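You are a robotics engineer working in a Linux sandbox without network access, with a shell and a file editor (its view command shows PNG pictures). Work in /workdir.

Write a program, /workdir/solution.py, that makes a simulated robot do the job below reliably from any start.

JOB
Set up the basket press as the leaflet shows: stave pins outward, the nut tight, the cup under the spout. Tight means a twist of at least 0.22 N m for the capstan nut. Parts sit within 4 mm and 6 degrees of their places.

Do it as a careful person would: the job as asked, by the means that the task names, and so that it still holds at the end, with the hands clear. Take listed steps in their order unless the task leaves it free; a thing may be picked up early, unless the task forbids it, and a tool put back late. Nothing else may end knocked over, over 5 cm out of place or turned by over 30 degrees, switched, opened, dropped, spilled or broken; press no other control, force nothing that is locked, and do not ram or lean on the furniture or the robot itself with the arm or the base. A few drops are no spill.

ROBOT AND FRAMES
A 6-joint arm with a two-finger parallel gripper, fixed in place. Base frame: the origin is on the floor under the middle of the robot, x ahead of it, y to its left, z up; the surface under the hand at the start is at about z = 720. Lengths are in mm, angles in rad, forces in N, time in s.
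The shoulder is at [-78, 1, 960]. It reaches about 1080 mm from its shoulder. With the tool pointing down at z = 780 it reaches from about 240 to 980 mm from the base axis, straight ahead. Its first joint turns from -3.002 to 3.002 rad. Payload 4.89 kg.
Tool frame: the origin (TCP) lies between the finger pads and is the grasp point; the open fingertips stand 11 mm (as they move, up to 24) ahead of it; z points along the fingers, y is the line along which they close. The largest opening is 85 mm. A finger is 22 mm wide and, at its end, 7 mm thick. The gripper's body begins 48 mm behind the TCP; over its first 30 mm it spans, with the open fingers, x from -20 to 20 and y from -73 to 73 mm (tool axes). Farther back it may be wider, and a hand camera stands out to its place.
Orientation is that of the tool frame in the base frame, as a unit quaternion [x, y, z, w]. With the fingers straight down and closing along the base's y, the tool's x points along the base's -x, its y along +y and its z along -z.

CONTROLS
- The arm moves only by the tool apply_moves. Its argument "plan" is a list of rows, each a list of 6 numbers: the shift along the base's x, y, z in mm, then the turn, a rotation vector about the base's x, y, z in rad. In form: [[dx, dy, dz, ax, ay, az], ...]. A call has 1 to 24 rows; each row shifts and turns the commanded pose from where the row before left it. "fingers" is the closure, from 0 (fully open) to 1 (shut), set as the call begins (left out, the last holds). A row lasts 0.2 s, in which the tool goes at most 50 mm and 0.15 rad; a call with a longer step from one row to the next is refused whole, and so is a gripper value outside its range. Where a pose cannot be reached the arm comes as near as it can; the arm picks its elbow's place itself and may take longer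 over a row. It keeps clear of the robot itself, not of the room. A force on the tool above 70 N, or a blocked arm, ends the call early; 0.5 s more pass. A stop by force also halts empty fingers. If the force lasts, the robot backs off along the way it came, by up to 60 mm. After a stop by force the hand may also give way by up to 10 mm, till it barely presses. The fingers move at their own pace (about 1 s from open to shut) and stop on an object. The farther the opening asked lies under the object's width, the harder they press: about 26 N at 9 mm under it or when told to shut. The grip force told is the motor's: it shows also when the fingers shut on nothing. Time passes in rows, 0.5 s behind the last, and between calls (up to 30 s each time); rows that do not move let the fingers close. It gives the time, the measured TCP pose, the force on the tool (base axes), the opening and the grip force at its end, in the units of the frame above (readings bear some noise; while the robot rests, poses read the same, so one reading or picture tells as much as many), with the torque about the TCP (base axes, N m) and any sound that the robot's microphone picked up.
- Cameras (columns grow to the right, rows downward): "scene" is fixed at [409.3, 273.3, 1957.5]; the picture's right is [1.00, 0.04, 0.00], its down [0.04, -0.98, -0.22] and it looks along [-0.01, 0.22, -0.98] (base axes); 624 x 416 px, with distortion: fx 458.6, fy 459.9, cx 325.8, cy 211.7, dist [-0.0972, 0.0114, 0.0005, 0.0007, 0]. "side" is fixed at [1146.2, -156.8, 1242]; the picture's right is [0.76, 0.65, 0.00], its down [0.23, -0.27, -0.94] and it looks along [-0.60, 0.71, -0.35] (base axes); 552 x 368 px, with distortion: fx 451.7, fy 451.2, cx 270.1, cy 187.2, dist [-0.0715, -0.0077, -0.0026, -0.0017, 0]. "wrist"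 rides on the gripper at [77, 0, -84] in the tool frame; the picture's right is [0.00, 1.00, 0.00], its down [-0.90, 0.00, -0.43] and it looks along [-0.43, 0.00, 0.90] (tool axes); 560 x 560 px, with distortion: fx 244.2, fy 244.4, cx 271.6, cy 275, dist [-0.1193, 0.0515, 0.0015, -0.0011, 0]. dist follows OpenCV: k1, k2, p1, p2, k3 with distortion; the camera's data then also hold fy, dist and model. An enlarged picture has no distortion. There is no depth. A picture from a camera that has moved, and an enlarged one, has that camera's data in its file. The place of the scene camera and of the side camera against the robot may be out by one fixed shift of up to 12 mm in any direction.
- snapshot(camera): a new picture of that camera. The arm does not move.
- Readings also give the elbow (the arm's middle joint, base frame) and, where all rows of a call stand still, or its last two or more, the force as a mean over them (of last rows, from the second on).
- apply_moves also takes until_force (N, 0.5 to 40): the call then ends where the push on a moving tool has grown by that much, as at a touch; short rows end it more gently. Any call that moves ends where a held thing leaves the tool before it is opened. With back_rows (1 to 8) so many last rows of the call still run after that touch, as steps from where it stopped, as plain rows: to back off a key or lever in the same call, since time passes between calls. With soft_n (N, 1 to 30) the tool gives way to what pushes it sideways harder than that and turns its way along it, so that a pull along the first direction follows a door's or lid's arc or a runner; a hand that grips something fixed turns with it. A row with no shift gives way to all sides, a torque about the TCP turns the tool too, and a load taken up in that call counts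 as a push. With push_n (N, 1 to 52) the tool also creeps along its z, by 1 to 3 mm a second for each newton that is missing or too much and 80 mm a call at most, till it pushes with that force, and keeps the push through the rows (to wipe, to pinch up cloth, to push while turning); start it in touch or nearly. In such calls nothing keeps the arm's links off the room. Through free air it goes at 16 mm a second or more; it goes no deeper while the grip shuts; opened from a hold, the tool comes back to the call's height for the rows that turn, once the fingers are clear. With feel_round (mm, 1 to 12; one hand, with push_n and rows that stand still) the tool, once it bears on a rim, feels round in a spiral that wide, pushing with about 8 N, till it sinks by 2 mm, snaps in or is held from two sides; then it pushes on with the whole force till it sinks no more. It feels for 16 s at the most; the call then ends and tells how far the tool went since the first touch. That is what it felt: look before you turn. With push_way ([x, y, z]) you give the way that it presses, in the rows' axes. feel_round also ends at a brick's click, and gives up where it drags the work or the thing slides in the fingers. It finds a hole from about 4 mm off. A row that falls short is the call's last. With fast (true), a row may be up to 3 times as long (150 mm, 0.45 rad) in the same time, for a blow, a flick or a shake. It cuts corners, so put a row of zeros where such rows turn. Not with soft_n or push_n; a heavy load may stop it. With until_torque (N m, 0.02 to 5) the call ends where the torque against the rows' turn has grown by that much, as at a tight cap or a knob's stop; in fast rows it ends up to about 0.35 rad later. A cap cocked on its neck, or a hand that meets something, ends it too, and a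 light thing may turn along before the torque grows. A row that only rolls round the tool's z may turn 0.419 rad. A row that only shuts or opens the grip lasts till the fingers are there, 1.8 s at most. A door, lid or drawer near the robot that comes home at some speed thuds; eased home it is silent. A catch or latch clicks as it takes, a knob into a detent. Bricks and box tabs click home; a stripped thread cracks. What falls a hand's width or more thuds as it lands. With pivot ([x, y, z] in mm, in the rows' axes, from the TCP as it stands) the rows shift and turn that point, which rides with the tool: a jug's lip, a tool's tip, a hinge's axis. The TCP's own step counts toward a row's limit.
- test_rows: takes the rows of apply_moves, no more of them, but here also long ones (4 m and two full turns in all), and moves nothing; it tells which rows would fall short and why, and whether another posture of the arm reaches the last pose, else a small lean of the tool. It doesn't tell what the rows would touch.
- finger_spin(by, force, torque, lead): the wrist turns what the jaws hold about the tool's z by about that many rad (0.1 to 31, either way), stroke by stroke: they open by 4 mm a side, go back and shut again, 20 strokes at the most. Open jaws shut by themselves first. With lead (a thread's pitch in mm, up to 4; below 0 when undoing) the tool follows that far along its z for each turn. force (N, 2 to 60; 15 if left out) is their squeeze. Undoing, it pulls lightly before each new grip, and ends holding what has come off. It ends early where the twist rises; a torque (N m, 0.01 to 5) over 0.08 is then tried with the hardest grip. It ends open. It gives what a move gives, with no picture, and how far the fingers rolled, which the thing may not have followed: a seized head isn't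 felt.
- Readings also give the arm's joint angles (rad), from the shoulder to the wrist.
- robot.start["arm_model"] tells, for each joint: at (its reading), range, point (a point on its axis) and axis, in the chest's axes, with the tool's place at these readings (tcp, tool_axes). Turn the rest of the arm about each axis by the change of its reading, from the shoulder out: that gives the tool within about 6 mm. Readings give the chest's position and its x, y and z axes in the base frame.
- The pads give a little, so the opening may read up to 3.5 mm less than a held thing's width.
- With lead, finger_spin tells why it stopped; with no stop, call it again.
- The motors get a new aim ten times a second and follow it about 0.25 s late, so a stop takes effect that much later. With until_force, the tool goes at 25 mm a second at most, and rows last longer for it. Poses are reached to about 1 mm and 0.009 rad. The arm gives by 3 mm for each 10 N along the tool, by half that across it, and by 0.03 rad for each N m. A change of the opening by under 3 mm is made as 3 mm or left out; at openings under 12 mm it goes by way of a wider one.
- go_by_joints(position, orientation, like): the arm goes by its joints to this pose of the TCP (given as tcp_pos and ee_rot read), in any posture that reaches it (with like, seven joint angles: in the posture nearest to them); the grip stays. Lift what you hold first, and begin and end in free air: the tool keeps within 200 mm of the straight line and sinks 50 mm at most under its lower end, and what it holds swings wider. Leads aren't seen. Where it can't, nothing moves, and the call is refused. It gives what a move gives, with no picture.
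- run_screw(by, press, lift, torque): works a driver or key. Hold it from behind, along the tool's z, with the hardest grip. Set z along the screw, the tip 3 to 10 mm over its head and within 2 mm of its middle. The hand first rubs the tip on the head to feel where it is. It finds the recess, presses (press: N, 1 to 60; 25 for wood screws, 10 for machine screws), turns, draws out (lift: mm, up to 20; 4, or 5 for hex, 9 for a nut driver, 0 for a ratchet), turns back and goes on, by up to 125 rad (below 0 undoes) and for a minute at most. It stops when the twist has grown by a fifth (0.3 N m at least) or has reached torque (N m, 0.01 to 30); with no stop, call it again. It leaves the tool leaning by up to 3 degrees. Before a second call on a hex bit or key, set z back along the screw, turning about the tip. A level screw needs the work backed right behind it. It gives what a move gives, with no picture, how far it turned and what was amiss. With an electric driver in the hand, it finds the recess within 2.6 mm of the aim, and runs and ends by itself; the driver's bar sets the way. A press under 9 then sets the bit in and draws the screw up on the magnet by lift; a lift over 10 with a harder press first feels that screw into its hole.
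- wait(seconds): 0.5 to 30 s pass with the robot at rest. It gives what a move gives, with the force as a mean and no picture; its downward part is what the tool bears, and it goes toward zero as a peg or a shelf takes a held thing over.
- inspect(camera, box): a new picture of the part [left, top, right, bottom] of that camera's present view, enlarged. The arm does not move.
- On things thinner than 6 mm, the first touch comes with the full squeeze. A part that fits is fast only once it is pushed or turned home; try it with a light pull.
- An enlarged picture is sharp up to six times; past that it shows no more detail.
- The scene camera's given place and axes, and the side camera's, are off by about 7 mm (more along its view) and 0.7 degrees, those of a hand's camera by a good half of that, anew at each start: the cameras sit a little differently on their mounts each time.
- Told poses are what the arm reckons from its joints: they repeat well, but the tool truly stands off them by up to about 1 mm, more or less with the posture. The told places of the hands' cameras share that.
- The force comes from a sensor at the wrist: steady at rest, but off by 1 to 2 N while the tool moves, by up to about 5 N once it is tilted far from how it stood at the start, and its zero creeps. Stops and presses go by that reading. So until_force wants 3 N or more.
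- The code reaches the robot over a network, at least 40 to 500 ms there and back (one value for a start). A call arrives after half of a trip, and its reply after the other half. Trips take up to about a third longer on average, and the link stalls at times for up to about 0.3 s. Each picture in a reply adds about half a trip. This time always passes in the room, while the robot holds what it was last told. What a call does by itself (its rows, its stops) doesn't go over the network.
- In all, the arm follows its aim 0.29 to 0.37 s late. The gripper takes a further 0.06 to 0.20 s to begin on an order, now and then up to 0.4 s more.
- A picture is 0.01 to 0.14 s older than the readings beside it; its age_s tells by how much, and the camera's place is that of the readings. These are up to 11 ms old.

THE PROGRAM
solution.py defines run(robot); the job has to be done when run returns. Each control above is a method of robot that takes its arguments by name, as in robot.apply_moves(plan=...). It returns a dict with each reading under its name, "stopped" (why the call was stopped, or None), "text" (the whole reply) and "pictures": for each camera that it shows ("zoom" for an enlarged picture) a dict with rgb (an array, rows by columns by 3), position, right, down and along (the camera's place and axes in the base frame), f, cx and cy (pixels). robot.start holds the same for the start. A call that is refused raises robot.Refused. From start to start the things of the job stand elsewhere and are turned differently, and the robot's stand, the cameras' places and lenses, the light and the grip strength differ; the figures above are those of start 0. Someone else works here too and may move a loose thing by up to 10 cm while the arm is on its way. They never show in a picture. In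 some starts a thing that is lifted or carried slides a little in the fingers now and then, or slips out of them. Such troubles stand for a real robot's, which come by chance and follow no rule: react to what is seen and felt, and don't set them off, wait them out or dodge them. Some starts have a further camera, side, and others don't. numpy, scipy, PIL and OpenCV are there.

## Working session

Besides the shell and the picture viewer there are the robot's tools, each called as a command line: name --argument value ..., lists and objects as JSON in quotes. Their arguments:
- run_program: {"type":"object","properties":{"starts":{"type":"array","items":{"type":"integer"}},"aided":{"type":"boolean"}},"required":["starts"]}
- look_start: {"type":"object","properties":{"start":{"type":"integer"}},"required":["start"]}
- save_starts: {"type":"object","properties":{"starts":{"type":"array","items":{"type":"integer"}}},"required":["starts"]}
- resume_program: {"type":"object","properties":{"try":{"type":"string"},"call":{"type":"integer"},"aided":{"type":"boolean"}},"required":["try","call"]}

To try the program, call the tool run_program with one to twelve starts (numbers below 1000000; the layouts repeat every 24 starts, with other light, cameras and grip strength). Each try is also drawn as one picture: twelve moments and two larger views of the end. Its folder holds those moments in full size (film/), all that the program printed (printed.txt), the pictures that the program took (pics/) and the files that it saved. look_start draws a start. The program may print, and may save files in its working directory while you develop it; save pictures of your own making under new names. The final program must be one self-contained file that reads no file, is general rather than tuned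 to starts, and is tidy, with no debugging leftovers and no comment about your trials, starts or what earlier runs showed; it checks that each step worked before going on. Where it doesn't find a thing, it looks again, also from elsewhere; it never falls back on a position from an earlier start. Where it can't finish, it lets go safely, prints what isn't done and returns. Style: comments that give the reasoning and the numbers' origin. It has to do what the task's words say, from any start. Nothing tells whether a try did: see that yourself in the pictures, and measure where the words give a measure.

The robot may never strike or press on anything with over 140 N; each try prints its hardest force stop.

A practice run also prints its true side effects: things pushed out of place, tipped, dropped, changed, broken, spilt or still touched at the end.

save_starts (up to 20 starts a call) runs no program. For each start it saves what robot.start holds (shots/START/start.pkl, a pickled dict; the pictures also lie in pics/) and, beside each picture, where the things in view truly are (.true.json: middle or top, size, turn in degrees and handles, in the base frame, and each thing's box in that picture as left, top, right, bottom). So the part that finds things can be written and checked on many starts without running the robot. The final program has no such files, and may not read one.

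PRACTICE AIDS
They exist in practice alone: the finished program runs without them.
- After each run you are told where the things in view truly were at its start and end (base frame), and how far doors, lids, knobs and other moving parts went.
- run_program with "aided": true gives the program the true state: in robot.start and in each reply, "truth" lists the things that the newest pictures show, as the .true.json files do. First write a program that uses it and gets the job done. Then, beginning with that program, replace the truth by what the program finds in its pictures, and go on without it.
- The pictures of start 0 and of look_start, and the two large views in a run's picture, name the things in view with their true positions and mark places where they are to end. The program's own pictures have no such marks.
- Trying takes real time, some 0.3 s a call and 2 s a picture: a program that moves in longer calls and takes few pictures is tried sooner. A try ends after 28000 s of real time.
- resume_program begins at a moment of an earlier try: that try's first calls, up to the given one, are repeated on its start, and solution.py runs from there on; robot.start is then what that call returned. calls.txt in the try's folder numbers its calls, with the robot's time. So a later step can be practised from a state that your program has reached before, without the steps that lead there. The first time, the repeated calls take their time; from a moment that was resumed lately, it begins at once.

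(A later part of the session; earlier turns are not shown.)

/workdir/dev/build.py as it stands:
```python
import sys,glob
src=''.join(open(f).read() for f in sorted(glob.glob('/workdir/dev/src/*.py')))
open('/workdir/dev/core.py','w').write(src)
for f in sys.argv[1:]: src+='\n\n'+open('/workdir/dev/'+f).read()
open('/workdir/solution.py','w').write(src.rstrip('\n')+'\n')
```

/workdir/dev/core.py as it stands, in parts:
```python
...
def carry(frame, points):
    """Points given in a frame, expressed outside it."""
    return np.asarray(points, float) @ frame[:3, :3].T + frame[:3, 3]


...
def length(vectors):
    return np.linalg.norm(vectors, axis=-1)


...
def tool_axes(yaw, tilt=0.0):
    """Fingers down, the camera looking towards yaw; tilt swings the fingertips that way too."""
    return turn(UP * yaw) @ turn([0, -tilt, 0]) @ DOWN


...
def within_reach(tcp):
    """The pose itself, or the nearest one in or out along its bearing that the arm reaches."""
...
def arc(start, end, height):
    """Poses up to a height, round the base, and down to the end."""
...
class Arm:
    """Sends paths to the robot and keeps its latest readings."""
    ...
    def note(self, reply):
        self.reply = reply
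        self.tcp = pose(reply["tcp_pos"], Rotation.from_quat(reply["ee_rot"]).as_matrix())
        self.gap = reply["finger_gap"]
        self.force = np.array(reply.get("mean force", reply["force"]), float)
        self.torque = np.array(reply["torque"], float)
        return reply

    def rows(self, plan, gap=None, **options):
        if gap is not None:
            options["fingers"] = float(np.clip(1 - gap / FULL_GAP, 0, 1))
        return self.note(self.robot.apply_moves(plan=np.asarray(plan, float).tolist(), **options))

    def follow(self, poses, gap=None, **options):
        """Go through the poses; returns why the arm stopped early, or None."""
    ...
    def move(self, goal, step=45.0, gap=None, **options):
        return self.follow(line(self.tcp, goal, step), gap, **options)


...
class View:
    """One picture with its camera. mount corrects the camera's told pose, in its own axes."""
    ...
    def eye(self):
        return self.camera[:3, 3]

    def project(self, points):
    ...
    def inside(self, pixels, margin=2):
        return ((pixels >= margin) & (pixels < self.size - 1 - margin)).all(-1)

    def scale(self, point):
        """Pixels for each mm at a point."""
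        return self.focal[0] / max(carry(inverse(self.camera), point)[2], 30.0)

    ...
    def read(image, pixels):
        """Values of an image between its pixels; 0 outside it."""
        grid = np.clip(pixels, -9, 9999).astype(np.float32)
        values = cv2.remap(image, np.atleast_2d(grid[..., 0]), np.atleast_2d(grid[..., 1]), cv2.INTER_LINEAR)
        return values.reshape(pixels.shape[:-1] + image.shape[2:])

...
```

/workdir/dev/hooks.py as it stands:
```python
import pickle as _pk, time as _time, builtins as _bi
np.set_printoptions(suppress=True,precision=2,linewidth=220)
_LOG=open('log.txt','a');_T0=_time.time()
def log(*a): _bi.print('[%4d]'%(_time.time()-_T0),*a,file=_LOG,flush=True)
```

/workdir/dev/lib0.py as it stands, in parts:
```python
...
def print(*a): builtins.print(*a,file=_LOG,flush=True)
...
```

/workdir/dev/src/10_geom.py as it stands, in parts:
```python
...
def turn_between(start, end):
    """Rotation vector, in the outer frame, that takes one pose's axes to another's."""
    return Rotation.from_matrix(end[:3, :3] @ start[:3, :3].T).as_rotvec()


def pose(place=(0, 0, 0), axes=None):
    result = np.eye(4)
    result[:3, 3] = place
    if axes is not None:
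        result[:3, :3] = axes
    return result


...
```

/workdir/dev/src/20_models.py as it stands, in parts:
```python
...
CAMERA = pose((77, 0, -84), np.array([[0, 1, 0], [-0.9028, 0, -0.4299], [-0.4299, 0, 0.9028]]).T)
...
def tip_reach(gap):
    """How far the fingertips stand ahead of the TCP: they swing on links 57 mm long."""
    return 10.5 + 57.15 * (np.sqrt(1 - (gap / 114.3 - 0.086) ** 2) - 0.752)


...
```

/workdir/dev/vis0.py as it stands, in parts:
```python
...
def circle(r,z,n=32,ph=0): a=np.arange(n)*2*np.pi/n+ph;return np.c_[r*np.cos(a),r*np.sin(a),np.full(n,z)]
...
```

View /workdir/start0/pics/000_scene.png

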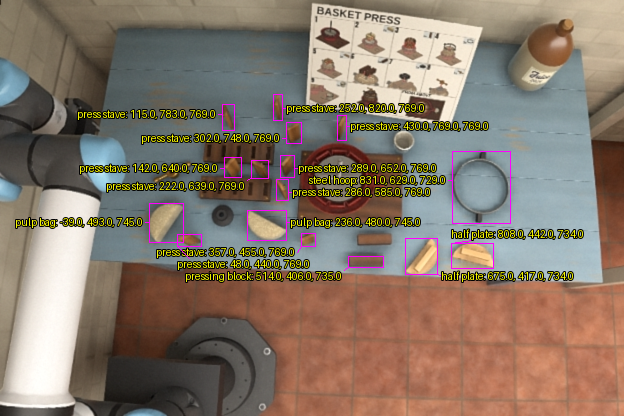

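View /workdir/runs/003_start0/pics/005_zoom.png

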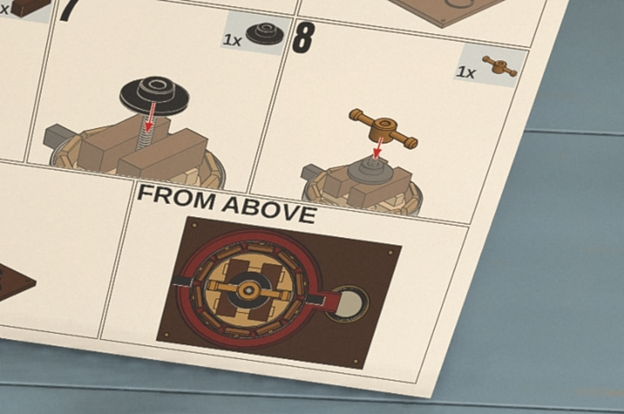

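```bash
cd /workdir && cat dev/vis0.py && cat mont.py && ls runs/008_start1 runs/008_start1/pics runs/003_start0/pics && python3 -c "
import json;d=json.load(open('shots/1/pics/000_scene.true.json'));print(json.dumps(d)[:1500])"
```

```text
import numpy as np, cv2, pickle
from scipy.spatial.transform import Rotation as Rot
from scipy.optimize import least_squares
np.set_printoptions(suppress=True,precision=2,linewidth=200)
def rot(v): return Rot.from_rotvec(v).as_matrix()
def pose(p=(0,0,0),R=np.eye(3)):
    T=np.eye(4);T[:3,:3]=R;T[:3,3]=p;return T
def flat(x,y,z,yaw): return pose((x,y,z),rot([0,0,yaw]))
def apply(T,P): return np.asarray(P,float)@T[:3,:3].T+T[:3,3]
class View:
    mount=np.zeros(6)
    def __init__(s,pic,wrist=True):
        s.pic=pic;s.rgb=pic['rgb'];s.wrist=wrist
        R=np.c_[pic['right'],pic['down'],pic['along']];u,_,vt=np.linalg.svd(R)
        s.told=pose(pic['position'],u@vt);s.f=np.array([pic['f'],pic.get('fy',pic['f'])]);s.c=np.array([pic['cx'],pic['cy']]);s.dist=np.array(pic.get('dist',np.zeros(5)),float)
        s.img=cv2.GaussianBlur(s.rgb.astype(np.float32),(0,0),0.8)
    @property
    def T(s): return s.told@pose(View.mount[:3],rot(View.mount[3:])) if s.wrist else s.told
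    def proj(s,P):
        T=s.T;Q=(np.asarray(P,float)-T[:3,3])@T[:3,:3];n=Q[...,:2]/Q[...,2:]
        if s.dist.any():
            x,y=n[...,0],n[...,1];k1,k2,p1,p2,_=s.dist;r2=x*x+y*y;g=1+k1*r2+k2*r2*r2
            n=np.stack([x*g+2*p1*x*y+p2*(r2+2*x*x),y*g+p1*(r2+2*y*y)+2*p2*x*y],-1)
        return n*s.f+s.c
    def ray(s,uv):
        K=np.array([[s.f[0],0,s.c[0]],[0,s.f[1],s.c[1]],[0,0,1]])
        n=cv2.undistortPoints(np.array(uv,float).reshape(-1,1,2),K,s.dist)[:,0]
        return np.c_[n,np.ones(len(n))]@s.T[:3,:3].T
    def onz(s,uv,z):
        d=s.ray(uv);o=s.T[:3,3];return o+d*((z-o[2])/d[:,2])[:,None]
    def at(s,uv,img=None):
        img=s.img if img is None else img
        return cv2.remap(img,uv[...,0].astype(np.float32),uv[...,1].astype(np.float32),cv2.INTER_LINEAR,borderMode=cv2.BORDER_REPLICATE)
def tri(obs):
    A=np.zeros((3,3));b=np.zeros(3)
    for v,uv in obs:
        d=v.ray(uv)[0];d/=np.linalg.norm(d);M=np.eye(3)-np.outer(d,d);A+=M;b+=M@v.T[:3,3]
    return np.linalg.solve(A,b)
class Mesh:
    def __init__(s,lofts,step=3.0,counts=None):
        tris=[];E=[]
        for rings,closed in lofts:
            rings=np.array(rings,float);K,N,_=rings.shape;V=rings.reshape(-1,3)
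            faces=[[k*N+i,k*N+(i+1)%N,(k+1)%K*N+(i+1)%N,(k+1)%K*N+i] for k in range(K if closed else K-1) for i in range(N)]
            if not closed: faces+=[list(range(N))[::-1],list(range((K-1)*N,K*N))]
            adj={}
            for f in faces:
                Q=V[f];n=np.cross(Q,np.roll(Q,-1,0)).sum(0);n/=np.linalg.norm(n)+1e-12
                tris+=[Q[[0,i,i+1]] for i in range(1,len(f)-1)]
                for a,b in zip(f,f[1:]+f[:1]): adj.setdefault((min(a,b),max(a,b)),[]).append(n)
            E+=[(V[a],V[b],*n) for (a,b),n in adj.items()]
        s.tris=np.array(tris);E=np.array(E)
        L=np.linalg.norm(E[:,1]-E[:,0],axis=1)
        s.counts=np.maximum(1,np.round(L/step).astype(int)) if counts is None else counts
        i=np.repeat(np.arange(len(E)),s.counts);t=np.concatenate([(np.arange(c)+.5)/c for c in s.counts])[:,None]
        s.P=E[i,0]*(1-t)+E[i,1]*t;s.Tn=(E[i,1]-E[i,0])/(L[i,None]+1e-9);s.n1=E[i,2];s.n2=E[i,3];s.sharp=(s.n1*s.n2).sum(1)<.8
    def visible(s,eye,crease=True):
        v=eye-s.P;f1=(v*s.n1).sum(1)>0;f2=(v*s.n2).sum(1)>0
        k=np.flatnonzero((f1!=f2)|(f1&f2&s.sharp&crease))
        k=k[~hidden(s.P[k]+.15*(s.n1[k]+s.n2[k]),eye,s.tris)]
        return k,(f1!=f2)[k]
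def hidden(P,eye,tris):
    d=P-eye;a,e1,e2=tris[:,0],tris[:,1]-tris[:,0],tris[:,2]-tris[:,0];o=eye-a
    n=np.cross(e2,e1);q=np.cross(o,e1);det=d@n.T;det[np.abs(det)<1e-9]=1e-9
    u=d@np.cross(e2,o).T/det;v=d@q.T/det;t=(e2*q).sum(1)/det
    return ((u>=0)&(v>=0)&(u+v<=1)&(t>0)&(t<.999)).any(1)
def circle(r,z,n=32,ph=0): a=np.arange(n)*2*np.pi/n+ph;return np.c_[r*np.cos(a),r*np.sin(a),np.full(n,z)]
def lathe(prof,closed=False,n=32,T=np.eye(4)): return [apply(T,circle(r,z,n)) for r,z in prof],closed
def box(x0,x1,y0,y1,z0,z1,T=np.eye(4)): return [apply(T,[(x0,y0,z),(x1,y0,z),(x1,y1,z),(x0,y1,z)]) for z in(z0,z1)],False
def search(v,P,Tn,w):
    uv=v.proj(P);t=v.proj(P+Tn*.5)-uv;t/=np.linalg.norm(t,axis=1)[:,None]+1e-9;n=np.c_[-t[:,1],t[:,0]]
    o=np.arange(-w-1,w+1.01,.5);G=uv[:,None]+n[:,None]*o[None,:,None]
    pr=sum(v.at(G+k*t[:,None]) for k in(-1.5,0,1.5))/3
    g=np.linalg.norm(pr[:,2:]-pr[:,:-2],axis=2);o=o[1:-1]
    pk=np.zeros_like(g);pk[:,1:-1]=np.where((g[:,1:-1]>=g[:,2:])&(g[:,1:-1]>=g[:,:-2]),g[:,1:-1],0)
    j=np.clip(np.argmax(np.sqrt(pk)*np.exp(-.5*(o/(w*.8))**2),1),1,len(o)-2);r=np.arange(len(j))
    a,b,c=g[r,j-1],g[r,j],g[r,j+1];d=o[j]+.25*np.clip((a-c)/np.minimum(a-2*b+c,-1e-6),-1,1)
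    h,W=v.rgb.shape[:2];ok=(uv[:,0]>w)&(uv[:,0]<W-w)&(uv[:,1]>w)&(uv[:,1]<h-w)&(pk[r,j]>3)
    return uv+n*d[:,None],n,np.where(ok,np.minimum(b,20)/20,0)
def fitmodel(views,build,par,free,mount=False,ws=(12,8,5,3,2,2),step=2.5,crease=True):
    par=dict(par)
    for w in ws:
        lofts,T=build(par);m=Mesh(lofts,step);obs=[]
        for v in views:
            k,sil=m.visible(apply(np.linalg.inv(T),v.T[:3,3]),crease)
            obs.append((v,k,*search(v,apply(T,m.P[k]),m.Tn[k]@T[:3,:3].T,w)))
        def res(x):
            p=dict(par);p.update(zip(free,x))
            if mount: View.mount=x[len(free):].copy()
            lofts,T=build(p);P=apply(T,Mesh(lofts,step,m.counts).P)
            return np.concatenate([((v.proj(P[k])-q)*n).sum(1)*wt for v,k,q,n,wt in obs])
        x=np.r_[[par[k] for k in free],View.mount if mount else []]
        for it in range(2):
            r=res(x);J=np.array([(res(x+1e-4*e)-r)/1e-4 for e in np.eye(len(x))]).T
            dx=np.zeros(len(x))
            for _ in range(6):
                W=1/(1+((r+J@dx)/(w/5))**2);dx=-np.linalg.solve(J.T@(J*W[:,None])+np.eye(len(x))*1e-1,J.T@(W*r))
            x=x+dx
        r=res(x);par.update(zip(free,x))
    print({k:round(float(par[k]),3 if k=='yaw' else 2) for k in free},'med px %.2f'%np.median(np.abs(r[r!=0])),*(['mount',View.mount[:3],np.degrees(View.mount[3:])] if mount else []))
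    return par
def draw(views,lofts,T,out,cols=2,scale=1.3):
    m=Mesh(lofts,1.5);ims=[]
    for v in views:
        im=cv2.resize(v.rgb,None,fx=scale,fy=scale,interpolation=cv2.INTER_CUBIC)
        k,sil=m.visible(apply(np.linalg.inv(T),v.T[:3,3]))
        for p in (v.proj(apply(T,m.P[k]))+.5)*scale-.5: cv2.circle(im,tuple(np.round(p*16).astype(int).clip(-99999,99999).tolist()),10,(0,255,0),-1,cv2.LINE_AA,4)
        ims.append(im)
    sheet(ims,out,cols)
def sheet(ims,out,cols):
    h=max(i.shape[0] for i in ims);w=max(i.shape[1] for i in ims)
    W=np.zeros((h*((len(ims)+cols-1)//cols),w*cols,3),np.uint8)
    for k,i in enumerate(ims): W[k//cols*h:k//cols*h+i.shape[0],k%cols*w:k%cols*w+i.shape[1]]=i
    cv2.imwrite(out,W[...,::-1])
def ortho(v,T,x0,x1,y0,y1,z,res=.25,grid=10,plane='xy'):
    xs=np.arange(x0,x1,res);ys=np.arange(y1,y0,-res);X,Y=np.meshgrid(xs,ys);Z=np.full_like(X,z)
    P=np.stack({'xy':[X,Y,Z],'xz':[X,Z,Y],'yz':[Z,X,Y]}[plane],-1)
    im=v.at(v.proj(apply(T,P)),v.rgb).copy()
    for x in range(int(np.ceil(x0/grid))*grid,int(x1)+1,grid):
        for y in range(int(np.ceil(y0/grid))*grid,int(y1)+1,grid):
            cv2.circle(im,(int(round((x-x0)/res)),int(round((y1-y)/res))),1,(0,255,0),-1)
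        if (x//grid)%2==0: cv2.putText(im,str(x),(int((x-x0)/res)-8,12),0,.35,(255,255,0))
    for y in range(int(np.ceil(y0/grid))*grid,int(y1)+1,grid):
        if (y//grid)%2==0: cv2.putText(im,str(y),(0,int((y1-y)/res)+4),0,.35,(255,255,0))
    return im
import sys
from PIL import Image
def mont(files,out,cols=2,scale=1.0):
    ims=[Image.open(f).convert('RGB') for f in files]
    ims=[i.resize((int(i.width*scale),int(i.height*scale)),Image.LANCZOS) for i in ims] if scale!=1 else ims
    w=max(i.width for i in ims);h=max(i.height for i in ims)
    rows=(len(ims)+cols-1)//cols
    W=Image.new('RGB',(w*cols,h*rows))
    for k,m in enumerate(ims): W.paste(m,((k%cols)*w,(k//cols)*h))
    W.save(out)
if __name__=='__main__':
    mont(sys.argv[4:],sys.argv[1],int(sys.argv[2]),float(sys.argv[3]))
runs/003_start0/pics:
000_scene.json
000_scene.png
000_side.json
000_side.png
000_wrist.json
000_wrist.png
001_zoom.json
001_zoom.png
002_zoom.json
002_zoom.png
003_zoom.json
003_zoom.png
004_zoom.json
004_zoom.png
005_zoom.json
005_zoom.png
006_zoom.json
006_zoom.png
007_zoom.json
007_zoom.png
008_zoom.json
008_zoom.png
009_zoom.json
009_zoom.png
010_zoom.json
010_zoom.png

runs/008_start1:
calls.txt
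film
film.png
log.txt
pics
printed.txt
solution.py
survey.pkl

runs/008_start1/pics:
000_scene.json
000_scene.png
000_side.json
000_side.png
000_wrist.json
000_wrist.png
004_zoom.json
004_zoom.png
007_zoom.json
007_zoom.png
009_zoom.json
009_zoom.png
012_zoom.json
012_zoom.png
015_zoom.json
015_zoom.png
017_zoom.json
017_zoom.png
019_zoom.json
019_zoom.png
022_zoom.json
022_zoom.png
024_zoom.json
024_zoom.png
026_zoom.json
026_zoom.png
029_zoom.json
029_zoom.png
031_zoom.json
031_zoom.png
033_zoom.json
033_zoom.png
036_zoom.json
036_zoom.png
038_zoom.json
038_zoom.png
040_zoom.json
040_zoom.png
043_wrist.json
043_wrist.png
044_scene.json
044_scene.png
{"time_s": 0.0, "things": [{"name": "press stave", "centre": [89.0, 603.0, 769.0], "size": [34.0, 17.0, 98.0], "yaw": -135.0, "tilt": 0, "foot_top_z": [720.0, 818.0], "box": [229, 207, 249, 231]}, {"name": "press stave", "centre": [-210.0, 740.0, 769.0], "size": [34.0, 17.0, 98.0], "yaw": -179.0, "tilt": 0, "foot_top_z": [720.0, 818.0], "box": [116, 159, 143, 178]}, {"name": "press stave", "centre": [336.0, 867.0, 769.0], "size": [34.0, 17.0, 98.0], "yaw": -129.0, "tilt": 0, "foot_top_z": [720.0, 818.0], "box": [334, 110, 345, 140]}, {"name": "press stave", "centre": [-48.0, 587.0, 769.0], "size": [34.0, 17.0, 98.0], "yaw": -82.0, "tilt": 0, "foot_top_z": [720.0, 818.0], "box": [176, 213, 191, 239]}, {"name": "press stave", "centre": [225.0, 501.0, 769.0], "size": [34.0, 17.0, 98.0], "yaw": -5.0, "tilt": 0, "foot_top_z": [720.0, 818.0], "box": [286, 256, 303, 270]}, {"name": "press stave", "centre": [-162.0, 879.0, 769.0], "size": [34.0, 17.0, 98.0], "yaw": -11.0, "tilt": 0, "foot_top_z": [720.0, 818.0], "box": [142, 112, 166, 135]}, {"name": "press stave", "centre": [-202.0, 675.0, 769.0], "size": [34.0, 17.0, 98.0], "yaw":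 -44.0, "tilt": 0, "foot_top_z": [720.0, 818.0], "box": [115, 182, 140, 206]}, {"name": "press stave", "centre": [142.0, 896.0, 769.0], "size": [34.0, 17.0, 98.0], "yaw": -141.0, "tilt": 0, "foot_top_z": [720.0, 818.0], "box": [259, 101, 275, 129]}, {"name": "press stave", "centre": [183.0, 629.0, 769.0], "size": [34.0, 17.0, 98.0], "yaw": -4.0, "tilt": 0,
```

```bash
cd /workdir/dev && cat > e4.py <<'EOF'
def run(robot):
    arm=Arm(robot);lens=robot.start['pictures']['wrist'];saved=[]
    def shot(box_,tag):
        z=robot.inspect(camera='wrist',box=[int(b) for b in box_])['pictures']['zoom'];saved.append(dict(pic=z,tcp=arm.tcp,gap=arm.gap,tag=tag));return View(z,None,arm.tcp,arm.gap)
    def look(P,mm,tag):
        c=arm.tcp@CAMERA;v=View(dict(lens,position=c[:3,3],right=c[:3,0],down=c[:3,1],along=c[:3,2]))
        uv=v.project(P);h=np.clip(mm*v.scale(P)/2,47,279);uv=np.clip(uv,h,559-h);return shot([*(uv-h),*(uv+h)],tag)
    def stand(eye,R):
        T=within_reach(pose(eye-R@CAMERA[:3,3],R));r=arm.follow(arc(arm.tcp,T,1040));log(T[:3,3],arm.tcp[:3,3],r,arm.reply['t']);return T
    def st(tag): log(tag,arm.tcp[:3,3],arm.reply['ee_rot'],'F',arm.force,'T',arm.torque,'gap',arm.gap,arm.reply['grip_force'],arm.reply['stopped'],arm.reply['t'])
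    stand(np.array([600,690,1020.]),tool_axes(np.pi/2,1.05))
    look(np.array([620,900,800.]),400,'leaf')
    look(np.array([620,900,790.]),170,'leaf')
    look(np.array([470,900,790.]),170,'leaf')
    T=stand(np.array([650,450,1100.]),tool_axes(np.pi/4,0))
    st('arrive')
    for k in range(3):
        arm.rows([[0]*6]);st('zero')
    for d in ([.3,0,0],[.3,0,0],[.3,0,0],[0,0,-.3],[0,0,-.3],[0,1,0],[0,-1,0],[0,0,-40],[0,0,40],[40,0,0],[-40,0,0]):
        p=arm.tcp[:3,3].copy();arm.rows([d+[0,0,0]]);log(d,arm.tcp[:3,3]-p,arm.reply['t'])
        arm.note(robot.wait(seconds=.5));log('   wait',arm.tcp[:3,3]-p,arm.reply['t'])
    for d in ([.004,0,0],[0,.004,0],[0,0,.004],[0,0,.1],[0,0,-.1]):
        p=arm.tcp.copy();arm.rows([[0,0,0]+d]);log(d,1000*turn_between(p,arm.tcp),arm.reply['t'])
    log(arm.reply['text'])
    for gap in (85,50,30,17,0):
        G=pose((620,520,770),tool_axes(np.pi/4));arm.move(G,gap=gap);arm.rows([[0]*6]*3);st('above')
        arm.rows([[0,0,-3,0,0,0]]*20,until_force=4);st('touch %d'%gap);log('  tip',arm.tcp[2,3]-720,tip_reach(arm.gap))
        log(arm.reply['text'])
        arm.rows([[0]*6]*2);st('rest')
        arm.rows([[0,0,10,0,0,0]]);st('up10')
    _pk.dump(dict(views=saved),open('log.pkl','wb'));log('end')
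EOF
python3 build.py hooks.py e4.py
```

```text
(no output)
```

run_program --starts '[0]'

```text
start 0: the program ran to its end; ended at 70 s after 60 calls; force stops 0; side effects: none; picture: runs/009_start0/film.png
truly, at the start (base frame, mm): press stave middle [252.0, 820.0, 769.0], turned 85.0 degrees; press stave middle [357.0, 455.0, 769.0], turned 23.0 degrees; press stave middle [286.0, 585.0, 769.0], turned -53.0 degrees; press stave middle [115.0, 783.0, 769.0], turned 106.0 degrees; press stave middle [430.0, 769.0, 769.0], turned 69.0 degrees; press stave middle [48.0, 440.0, 769.0], turned 17.0 degrees; press stave middle [289.0, 652.0, 769.0], turned 57.0 degrees; press stave middle [302.0, 748.0, 769.0], turned 33.0 degrees; press stave middle [222.0, 639.0, 769.0], turned -25.0 degrees; press stave middle [142.0, 640.0, 769.0], turned 53.0 degrees; steel hoop middle [831.0, 629.0, 729.0], turned 85.0 degrees; pulp bag middle [-39.0, 493.0, 745.0], turned 61.0 degrees; half plate middle [675.0, 417.0, 734.0], turned -126.0 degrees; pressing block middle [514.0, 406.0, 735.0], turned 93.0 degrees; pulp bag middle [236.0, 480.0, 745.0], turned 154.0 degrees; half plate middle [808.0, 442.0, 734.0], turned -12.0 degrees
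truly, at the end (base frame, mm): press stave middle [252.0, 820.0, 769.0], turned 85.0 degrees; press stave middle [357.0, 455.0, 769.0], turned 23.0 degrees; press stave middle [286.0, 585.0, 769.0], turned -53.0 degrees; press stave middle [115.0, 783.0, 769.0], turned 106.0 degrees; press stave middle [430.0, 769.0, 769.0], turned 69.0 degrees; press stave middle [48.0, 440.0, 769.0], turned 17.0 degrees; press stave middle [289.0, 652.0, 769.0], turned 57.0 degrees; press stave middle [302.0, 748.0, 769.0], turned 33.0 degrees; press stave middle [222.0, 639.0, 769.0], turned -25.0 degrees; press stave middle [142.0, 640.0, 769.0], turned 53.0 degrees; steel hoop middle [831.0, 629.0, 729.0], turned 85.0 degrees; pulp bag middle [-39.0, 493.0, 745.0], turned 61.0 degrees; half plate middle [675.0, 417.0, 734.0], turned -126.0 degrees; pressing block middle [514.0, 406.0, 735.0], turned 93.0 degrees; pulp bag middle [236.0, 480.0, 745.0], turned 154.0 degrees; half plate middle [808.0, 442.0, 734.0], turned -12.0 degrees
```

```bash
cd /workdir && cut -c1-420 runs/009_start0/log.txt; ls runs/009_start0/pics; python3 mont.py /tmp/a.png 2 1 runs/009_start0/pics/*zoom.png
```

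```text
[   2] [ 600.    801.18 1045.  ] [ 599.4  800.8 1045.7] None 4.9
[   5] [ 704.45  504.45 1016.  ] [ 705.   504.4 1016.4] None 8.0
[   5] arrive [ 705.   504.4 1016.4] [-0.38, 0.925, 0.002, 0.001] F [-0.3  0.   0.5] T [ 0.01 -0.05  0.  ] gap 85.2 0.1 None 8.0
[   6] zero [ 705.   504.7 1016.1] [-0.38, 0.925, 0.002, 0.001] F [-0.2  -0.12  0.08] T [ 0.01 -0.06  0.01] gap 85.2 0.0 None 8.9
[   6] zero [ 705.   504.7 1016.2] [-0.38, 0.925, 0.002, 0.001] F [-0.21 -0.1   0.14] T [ 0.03 -0.02  0.01] gap 85.2 0.0 None 9.7
[   7] zero [ 705.   504.7 1016.2] [-0.38, 0.925, 0.002, 0.001] F [-0.2  -0.09  0.12] T [ 0.   -0.05  0.  ] gap 85.2 0.1 None 10.6
[   7] [0.3, 0, 0] [0. 0. 0.] 11.4
[   8]    wait [0. 0. 0.] 12.5
[   8] [0.3, 0, 0] [0. 0. 0.] 13.3
[   9]    wait [0. 0. 0.] 14.4
[   9] [0.3, 0, 0] [0.9 0.  0. ] 15.2
[  10]    wait [0.8 0.1 0.1] 16.3
[  10] [0, 0, -0.3] [ 0.3  0.1 -1.1] 17.1
[  11]    wait [ 0.3  0.  -1. ] 18.2
[  11] [0, 0, -0.3] [0. 0. 0.] 19.0
[  12]    wait [0. 0. 0.] 20.1
[  12] [0, 1, 0] [-0.1  0.9 -0.1] 20.9
[  13]    wait [0.  0.8 0.1] 22.0
[  14] [0, -1, 0] [-0.2 -0.8 -0.1] 22.9
[  14]    wait [-0.2 -0.7 -0.2] 23.9
[  15] [0, 0, -40] [  0.1   0.2 -39.4] 24.8
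[  15]    wait [ -0.4   0.  -39.7] 25.8
[  16] [0, 0, 40] [ 0.1 -0.2 39.9] 26.7
[  16]    wait [ 0.1 -0.2 39.8] 27.8
[  17] [40, 0, 0] [39.8  0.4 -0.1] 28.6
[  17]    wait [40.   0.2 -0.6] 29.6
[  18] [-40, 0, 0] [-40.8   0.1   0.7] 30.5
[  19]    wait [-40.4  -0.1   0.8] 31.6
[  19] [0.004, 0, 0] [0. 0. 0.] 32.4
[  20] [0, 0.004, 0] [0. 0. 0.] 33.3
[  20] [0, 0, 0.004] [0. 0. 0.] 34.1
[  21] [0, 0, 0.1] [ -0.01  -0.24 107.45] 35.0
[  21] [0, 0, -0.1] [  0.01   0.22 -98.53] 35.8
[  21] t: 35.8
tcp_pos: [705.2, 504.8, 1015.5]
ee_rot: [-0.384, 0.923, 0.002, 0.001]
force: [-0.4, -0.1, -0.2]
torque: [0.02, -0.06, 0.01]
finger_gap: 85.2
grip_force: 0.0
joint angles: [0.499, 0.836, 0.0, 0.702, 1.541, 1.567, -0.291]
elbow: [334.0, 157.0, 1244.8]
joints allow a turn about the tool's z of: [3.316, -2.618]
chest position: [-0.0, -0.1, 960.0]
chest axes: [[1.0, 0.0, 0.0], [0.0, 1.0, 0.0], [0.0, 0.0, 1.0]]
[  23] above [620.2 519.8 770.3] [-0.38, 0.925, 0.002, -0.001] F [-0.08  0.18  0.18] T [-0.03  0.02  0.  ] gap 85.2 0.0 None 38.9
[  25] touch 85 [620.7 520.  742.7] [-0.38, 0.925, 0.002, -0.001] F [ 0.3 -0.8  0.4] T [0.08 0.04 0.02] gap 85.2 0.6 stopped in row 11: the force on the tool changed by as much as was asked; the commanded pose now lies on the row's line, as far along as the tool got 41.7
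[  25]   tip 22.700000000000045 10.48778702222098
[  25] t: 41.7
tcp_pos: [620.7, 520.0, 742.7]
ee_rot: [-0.38, 0.925, 0.002, -0.001]
force: [0.3, -0.8, 0.4]
torque: [0.08, 0.04, 0.02]
finger_gap: 85.2
grip_force: 0.6
joint angles: [0.571, 0.918, 0.0, 1.29, 2.208, 1.566, -0.211]
elbow: [340.9, 187.9, 1217.9]
joints allow a turn about the tool's z of: [3.142, -2.793]
chest position: [-0.0, -0.1, 960.0]
chest axes: [[1.0, 0.0, 0.0], [0.0, 1.0, 0.0], [0.0, 0.0, 1.0]]
stopped in row 11: the force on the tool changed by as much as was asked; the commanded pose now lies on the row's line, as far along as the tool got
[  25] rest [620.7 520.  742.7] [-0.38, 0.925, 0.002, -0.001] F [ 0.3  -0.54  0.32] T [0.1  0.05 0.01] gap 85.2 0.4 None 42.8
[  26] up10 [620.5 520.2 752.4] [-0.38, 0.925, 0.002, -0.001] F [ 0.1 -0.1 -0.5] T [ 0.03  0.01 -0.01] gap 85.2 0.0 None 43.6
[  28] above [619.5 520.2 770. ] [-0.384, 0.923, 0.0, 0.003] F [-0.34  0.12  0.03] T [-0.03 -0.06 -0.01] gap 50.3 0.0 None 46.4
[  29] touch 50 [619.7 519.7 753.1] [-0.384, 0.923, 0.0, 0.003] F [-0.1  0.1  1. ] T [-0.03  0.    0.02] gap 50.3 0.1 stopped in row 8: the force on the tool changed by as much as was asked; the commanded pose now lies on the row's line, as far along as the tool got 48.5
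[  29]   tip 33.10000000000002 20.970961674274072
[  29] t: 48.5
tcp_pos: [619.7, 519.7, 753.1]
ee_rot: [-0.384, 0.923, 0.0, 0.003]
force: [-0.1, 0.1, 1.0]
torque: [-0.03, 0.0, 0.02]
finger_gap: 50.3
grip_force: 0.1
joint angles: [0.571, 0.901, 0.0, 1.299, 2.204, 1.571, -0.218]
elbow: [336.0, 186.0, 1223.9]
joints allow a turn about the tool's z of: [3.142, -2.793]
chest position: [-0.0, -0.1, 960.0]
chest axes: [[1.0, 0.0, 0.0], [0.0, 1.0, 0.0], [0.0, 0.0, 1.0]]
stopped in row 8: the force on the tool changed by as much as was asked; the commanded pose now lies on the row's line, as far along as the tool got
[  29] rest [619.6 519.7 753.1] [-0.384, 0.923, 0.001, 0.004] F [-0.29  0.08  0.87] T [-0.02 -0.01  0.03] gap 50.3 0.1 None 49.5
[  30] up10 [619.9 519.7 763.1] [-0.384, 0.923, 0.001, 0.004] F [ 0.2 -0.2 -0.1] T [0.03 0.01 0.  ] gap 50.3 0.0 None 50.4
[  32] above [619.7 519.9 769.4] [-0.384, 0.923, -0.002, -0.002] F [-0.27 -0.1  -0.18] T [-0.02 -0.06 -0.01] gap 30.4 0.1 None 53.1
[  33] touch 30 [619.8 519.9 755.4] [-0.384, 0.923, -0.002, -0.002] F [ 0.  -0.1  0.6] T [0.04 0.   0.01] gap 30.4 0.0 stopped in row 7: the force on the tool changed by as much as was asked; the commanded pose now lies on the row's line, as far along as the tool got 55.1
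[  33]   tip 35.39999999999998 23.74009441787051
[  33] t: 55.1
tcp_pos: [619.8, 519.9, 755.4]
ee_rot: [-0.384, 0.923, -0.002, -0.002]
force: [0.0, -0.1, 0.6]
torque: [0.04, 0.0, 0.01]
finger_gap: 30.4
grip_force: 0.0
joint angles: [0.572, 0.901, 0.0, 1.283, 2.18, 1.574, -0.216]
elbow: [336.0, 186.1, 1224.0]
joints allow a turn about the tool's z of: [3.142, -2.793]
chest position: [-0.0, -0.1, 960.0]
chest axes: [[1.0, 0.0, 0.0], [0.0, 1.0, 0.0], [0.0, 0.0, 1.0]]
stopped in row 7: the force on the tool changed by as much as was asked; the commanded pose now lies on the row's line, as far along as the tool got
[  33] rest [619.8 519.9 755.5] [-0.384, 0.923, -0.002, -0.002] F [ 0.06 -0.06  0.69] T [-0.04  0.01  0.  ] gap 30.4 0.0 None 56.1
[  34] up10 [619.7 519.9 765.7] [-0.384, 0.923, -0.002, -0.002] F [ 0.3  0.  -0.4] T [0.   0.03 0.01] gap 30.4 0.0 None 57.0
[  36] above [620.7 519.9 770.2] [-0.38, 0.925, 0.002, -0.001] F [ 0.22 -0.05 -0.14] T [ 0.05  0.01 -0.01] gap 17.2 0.1 None 59.7
[  37] touch 17 [620.5 519.8 756.2] [-0.38, 0.925, 0.002, -0.001] F [0.1 0.  0.4] T [0.02 0.01 0.02] gap 17.2 0.0 stopped in row 7: the force on the tool changed by as much as was asked; the commanded pose now lies on the row's line, as far along as the tool got 61.5
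[  37]   tip 36.200000000000045 24.554266428657982
[  37] t: 61.5
tcp_pos: [620.5, 519.8, 756.2]
ee_rot: [-0.38, 0.925, 0.002, -0.001]
force: [0.1, 0.0, 0.4]
torque: [0.02, 0.01, 0.02]
finger_gap: 17.2
grip_force: 0.0
joint angles: [0.571, 0.899, 0.0, 1.286, 2.185, 1.566, -0.211]
elbow: [335.9, 186.0, 1225.0]
joints allow a turn about the tool's z of: [3.142, -2.793]
chest position: [-0.0, -0.1, 960.0]
chest axes: [[1.0, 0.0, 0.0], [0.0, 1.0, 0.0], [0.0, 0.0, 1.0]]
stopped in row 7: the force on the tool changed by as much as was asked; the commanded pose now lies on the row's line, as far along as the tool got
[  37] rest [620.6 519.8 756.3] [-0.38, 0.925, 0.002, -0.001] F [-0.03  0.07  0.34] T [-0.02 -0.02  0.01] gap 17.2 0.0 None 62.6
[  38] up10 [620.2 519.8 765.4] [-0.38, 0.925, 0.002, -0.001] F [-0.2  0.2  0. ] T [-0.03 -0.02 -0.02] gap 17.2 0.2 None 63.4
[  40] above [620.1 520.1 770.4] [-0.384, 0.923, -0.002, -0.002] F [-0.28 -0.54 -0.54] T [ 0.07 -0.07  0.  ] gap 0.0 18.9 None 66.1
[  41] touch 0 [620.2 520.  755.9] [-0.384, 0.923, -0.002, -0.003] F [-0.1 -0.3  1.1] T [0.03 0.   0.  ] gap 0.0 19.0 stopped in row 7: the force on the tool changed by as much as was asked; the commanded pose now lies on the row's line, as far along as the tool got 68.1
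[  41]   tip 35.89999999999998 24.46146707926753
[  41] t: 68.1
tcp_pos: [620.2, 520.0, 755.9]
ee_rot: [-0.384, 0.923, -0.002, -0.003]
force: [-0.1, -0.3, 1.1]
torque: [0.03, 0.0, 0.0]
finger_gap: 0.0
grip_force: 19.0
joint angles: [0.572, 0.901, 0.0, 1.281, 2.176, 1.574, -0.216]
elbow: [336.1, 187.2, 1223.9]
joints allow a turn about the tool's z of: [3.142, -2.793]
chest position: [-0.0, -0.1, 960.0]
chest axes: [[1.0, 0.0, 0.0], [0.0, 1.0, 0.0], [0.0, 0.0, 1.0]]
stopped in row 7: the force on the tool changed by as much as was asked; the commanded pose now lies on the row's line, as far along as the tool got
[  42] rest [620.2 520.1 755.9] [-0.384, 0.923, -0.002, -0.002] F [-0.31 -0.05  0.69] T [ 0.03 -0.07  0.  ] gap 0.0 19.3 None 69.2
[  43] up10 [619.7 519.9 765.3] [-0.384, 0.923, -0.002, -0.002] F [0.1 0.  0.4] T [ 0.01  0.03 -0.01] gap 0.0 18.9 None 70.0
[  43] end
000_scene.json
000_scene.png
000_side.json
000_side.png
000_wrist.json
000_wrist.png
002_zoom.json
002_zoom.png
003_zoom.json
003_zoom.png
005_zoom.json
005_zoom.png
```

View /tmp/a.png

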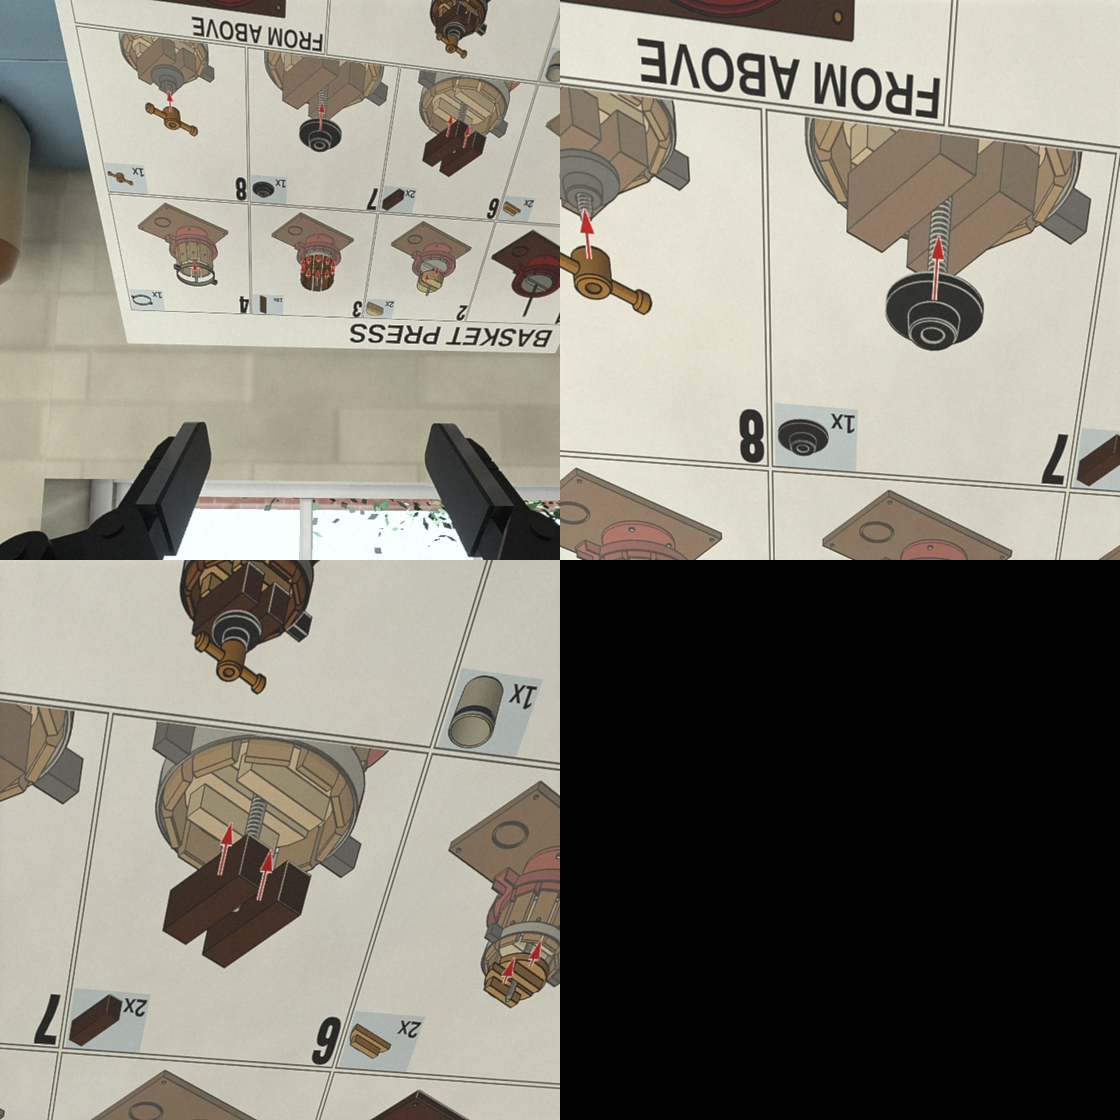

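```bash
cd /workdir/dev
cat > sv.py <<'EOF'
import sys,pickle,json
sys.path.insert(0,'/workdir/dev')
from core import *
np.set_printoptions(suppress=True,precision=2,linewidth=200)
STARTS=[0,1,2,3,4,5,6,7,8,9,10,16,17]
def load(s):
    d=pickle.load(open('/workdir/runs/%s_start%d/survey.pkl'%('007' if s==0 else '008',s),'rb'))
    V=[(v['tag'],View(v['pic'],d['mount'] if v['tag']!='scene' else None,v['tcp'] if v['tag']!='scene' else None,v['gap'])) for v in d['views']]
    return d['press'],V
def truth(s):
    return json.load(open('/workdir/shots/%d/pics/000_scene.true.json'%s))['things']
def sheet(ims,out,cols):
    h=max(i.shape[0] for i in ims);w=max(i.shape[1] for i in ims)
    W=np.zeros((h*((len(ims)+cols-1)//cols),w*cols,3),np.uint8)
    for k,i in enumerate(ims): W[k//cols*h:k//cols*h+i.shape[0],k%cols*w:k%cols*w+i.shape[1]]=np.clip(i,0,255)
    cv2.imwrite(out,W[...,::-1])
def mosaic(P,views,res=2.,z=0,ext=(-800,750,-380,480)):
    xs=np.arange(ext[0],ext[1],res);ys=np.arange(ext[3],ext[2],-res);X,Y=np.meshgrid(xs,ys)
    G=carry(P,np.stack([X,Y,np.full_like(X,z)],-1));best=np.full(X.shape,1e9);out=np.zeros(X.shape+(3,),np.float32)
    for v in views:
        px=v.project(G);d=length(G[...,:2]-v.eye[:2]);d[~v.inside(px)]=2e9
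        m=d<best;out[m]=View.read(v.rgb,px)[m];best=np.minimum(best,d)
    return out
if __name__=='__main__':
    ims=[]
    for s in map(int,sys.argv[1:]):
        P,V=load(s);im=mosaic(P,[v for t,v in V if t=='survey'])
        cv2.putText(im,str(s),(5,20),0,.7,(255,255,0),2)
        for x in range(-800,750,100):
            for y in range(-300,480,100): cv2.circle(im,((x+800)//2,(480-y)//2),1,(0,255,0),-1)
        ims.append(im)
    sheet(ims,'/tmp/a.png',2)
EOF
python3 sv.py 0 1 2 3 4 5 6 7
```

```text
(no output)
```

View /tmp/a.png

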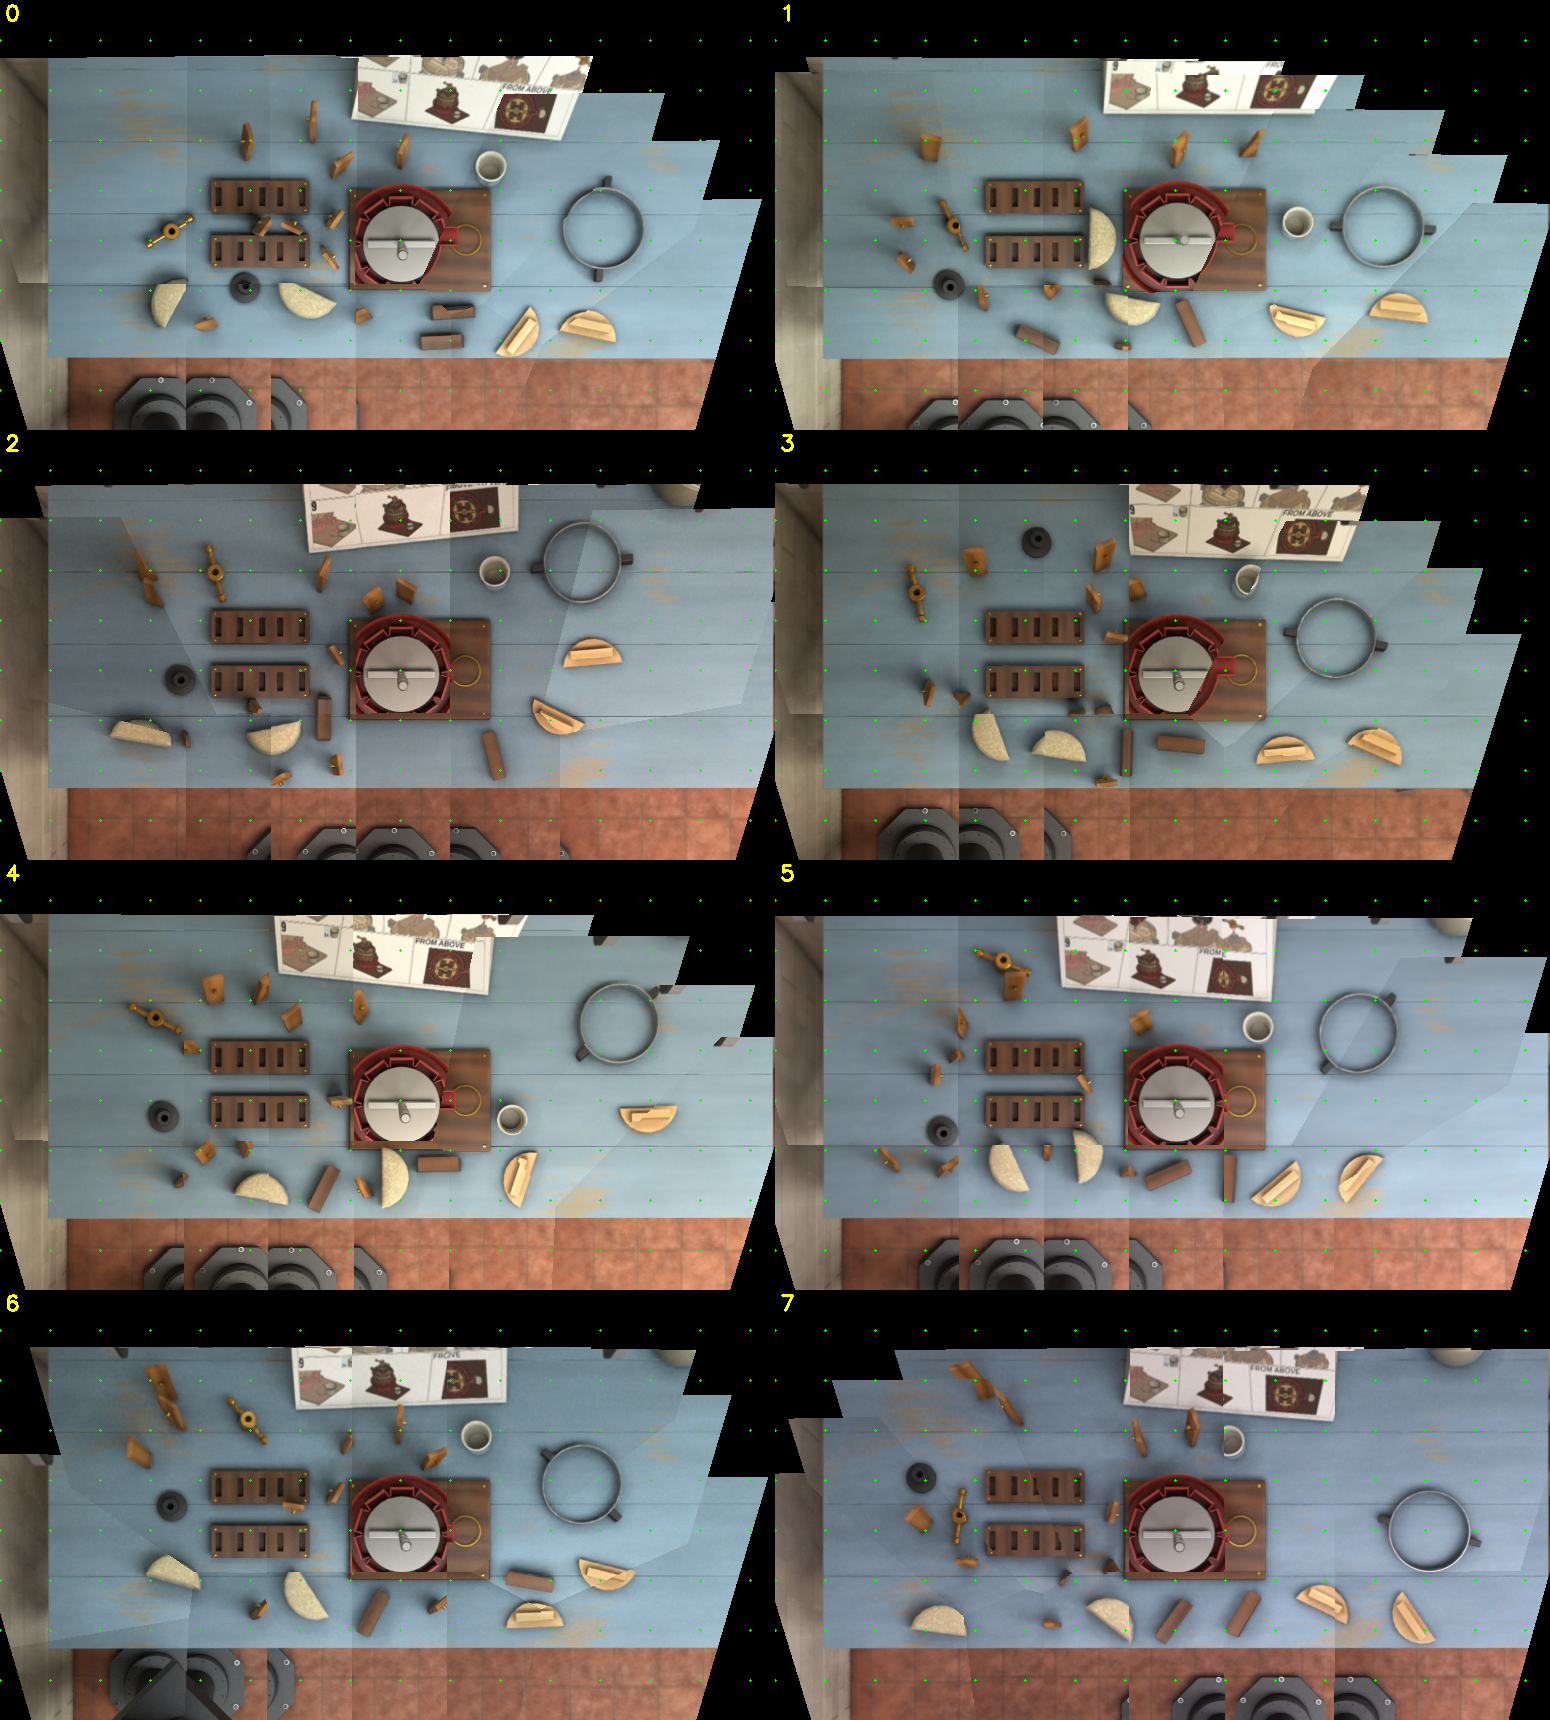

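```bash
cd /workdir/dev && cat > t3.py <<'EOF'
from sv import *
ims=[]
for s,k in [(2,1),(7,4),(7,7),(17,10)]:
    P,V=load(s);v=[v for t,v in V if t=='survey'][k]
    L=np.log(v.rgb+4);b=L[...,2]-L[...,0]
    ref=np.median(L[b>np.percentile(b,60)],0);print(np.exp(ref),ref[2]-ref[0])
    D=L-ref;ims+=[v.rgb,np.repeat(np.clip(-(D[...,2]-D[...,0])*400+60,0,255)[...,None],3,2)]
sheet([cv2.resize(i,None,fx=.7,fy=.7,interpolation=cv2.INTER_AREA) for i in ims],'/tmp/a.png',4)
EOF
python3 t3.py
```

```text
[132.64 144.77 150.74] 0.12792301
[110.96 123.27 136.78] 0.20917845
[117.11 131.51 147.07] 0.22775316
[150.98 176.96 186.56] 0.21161652
```

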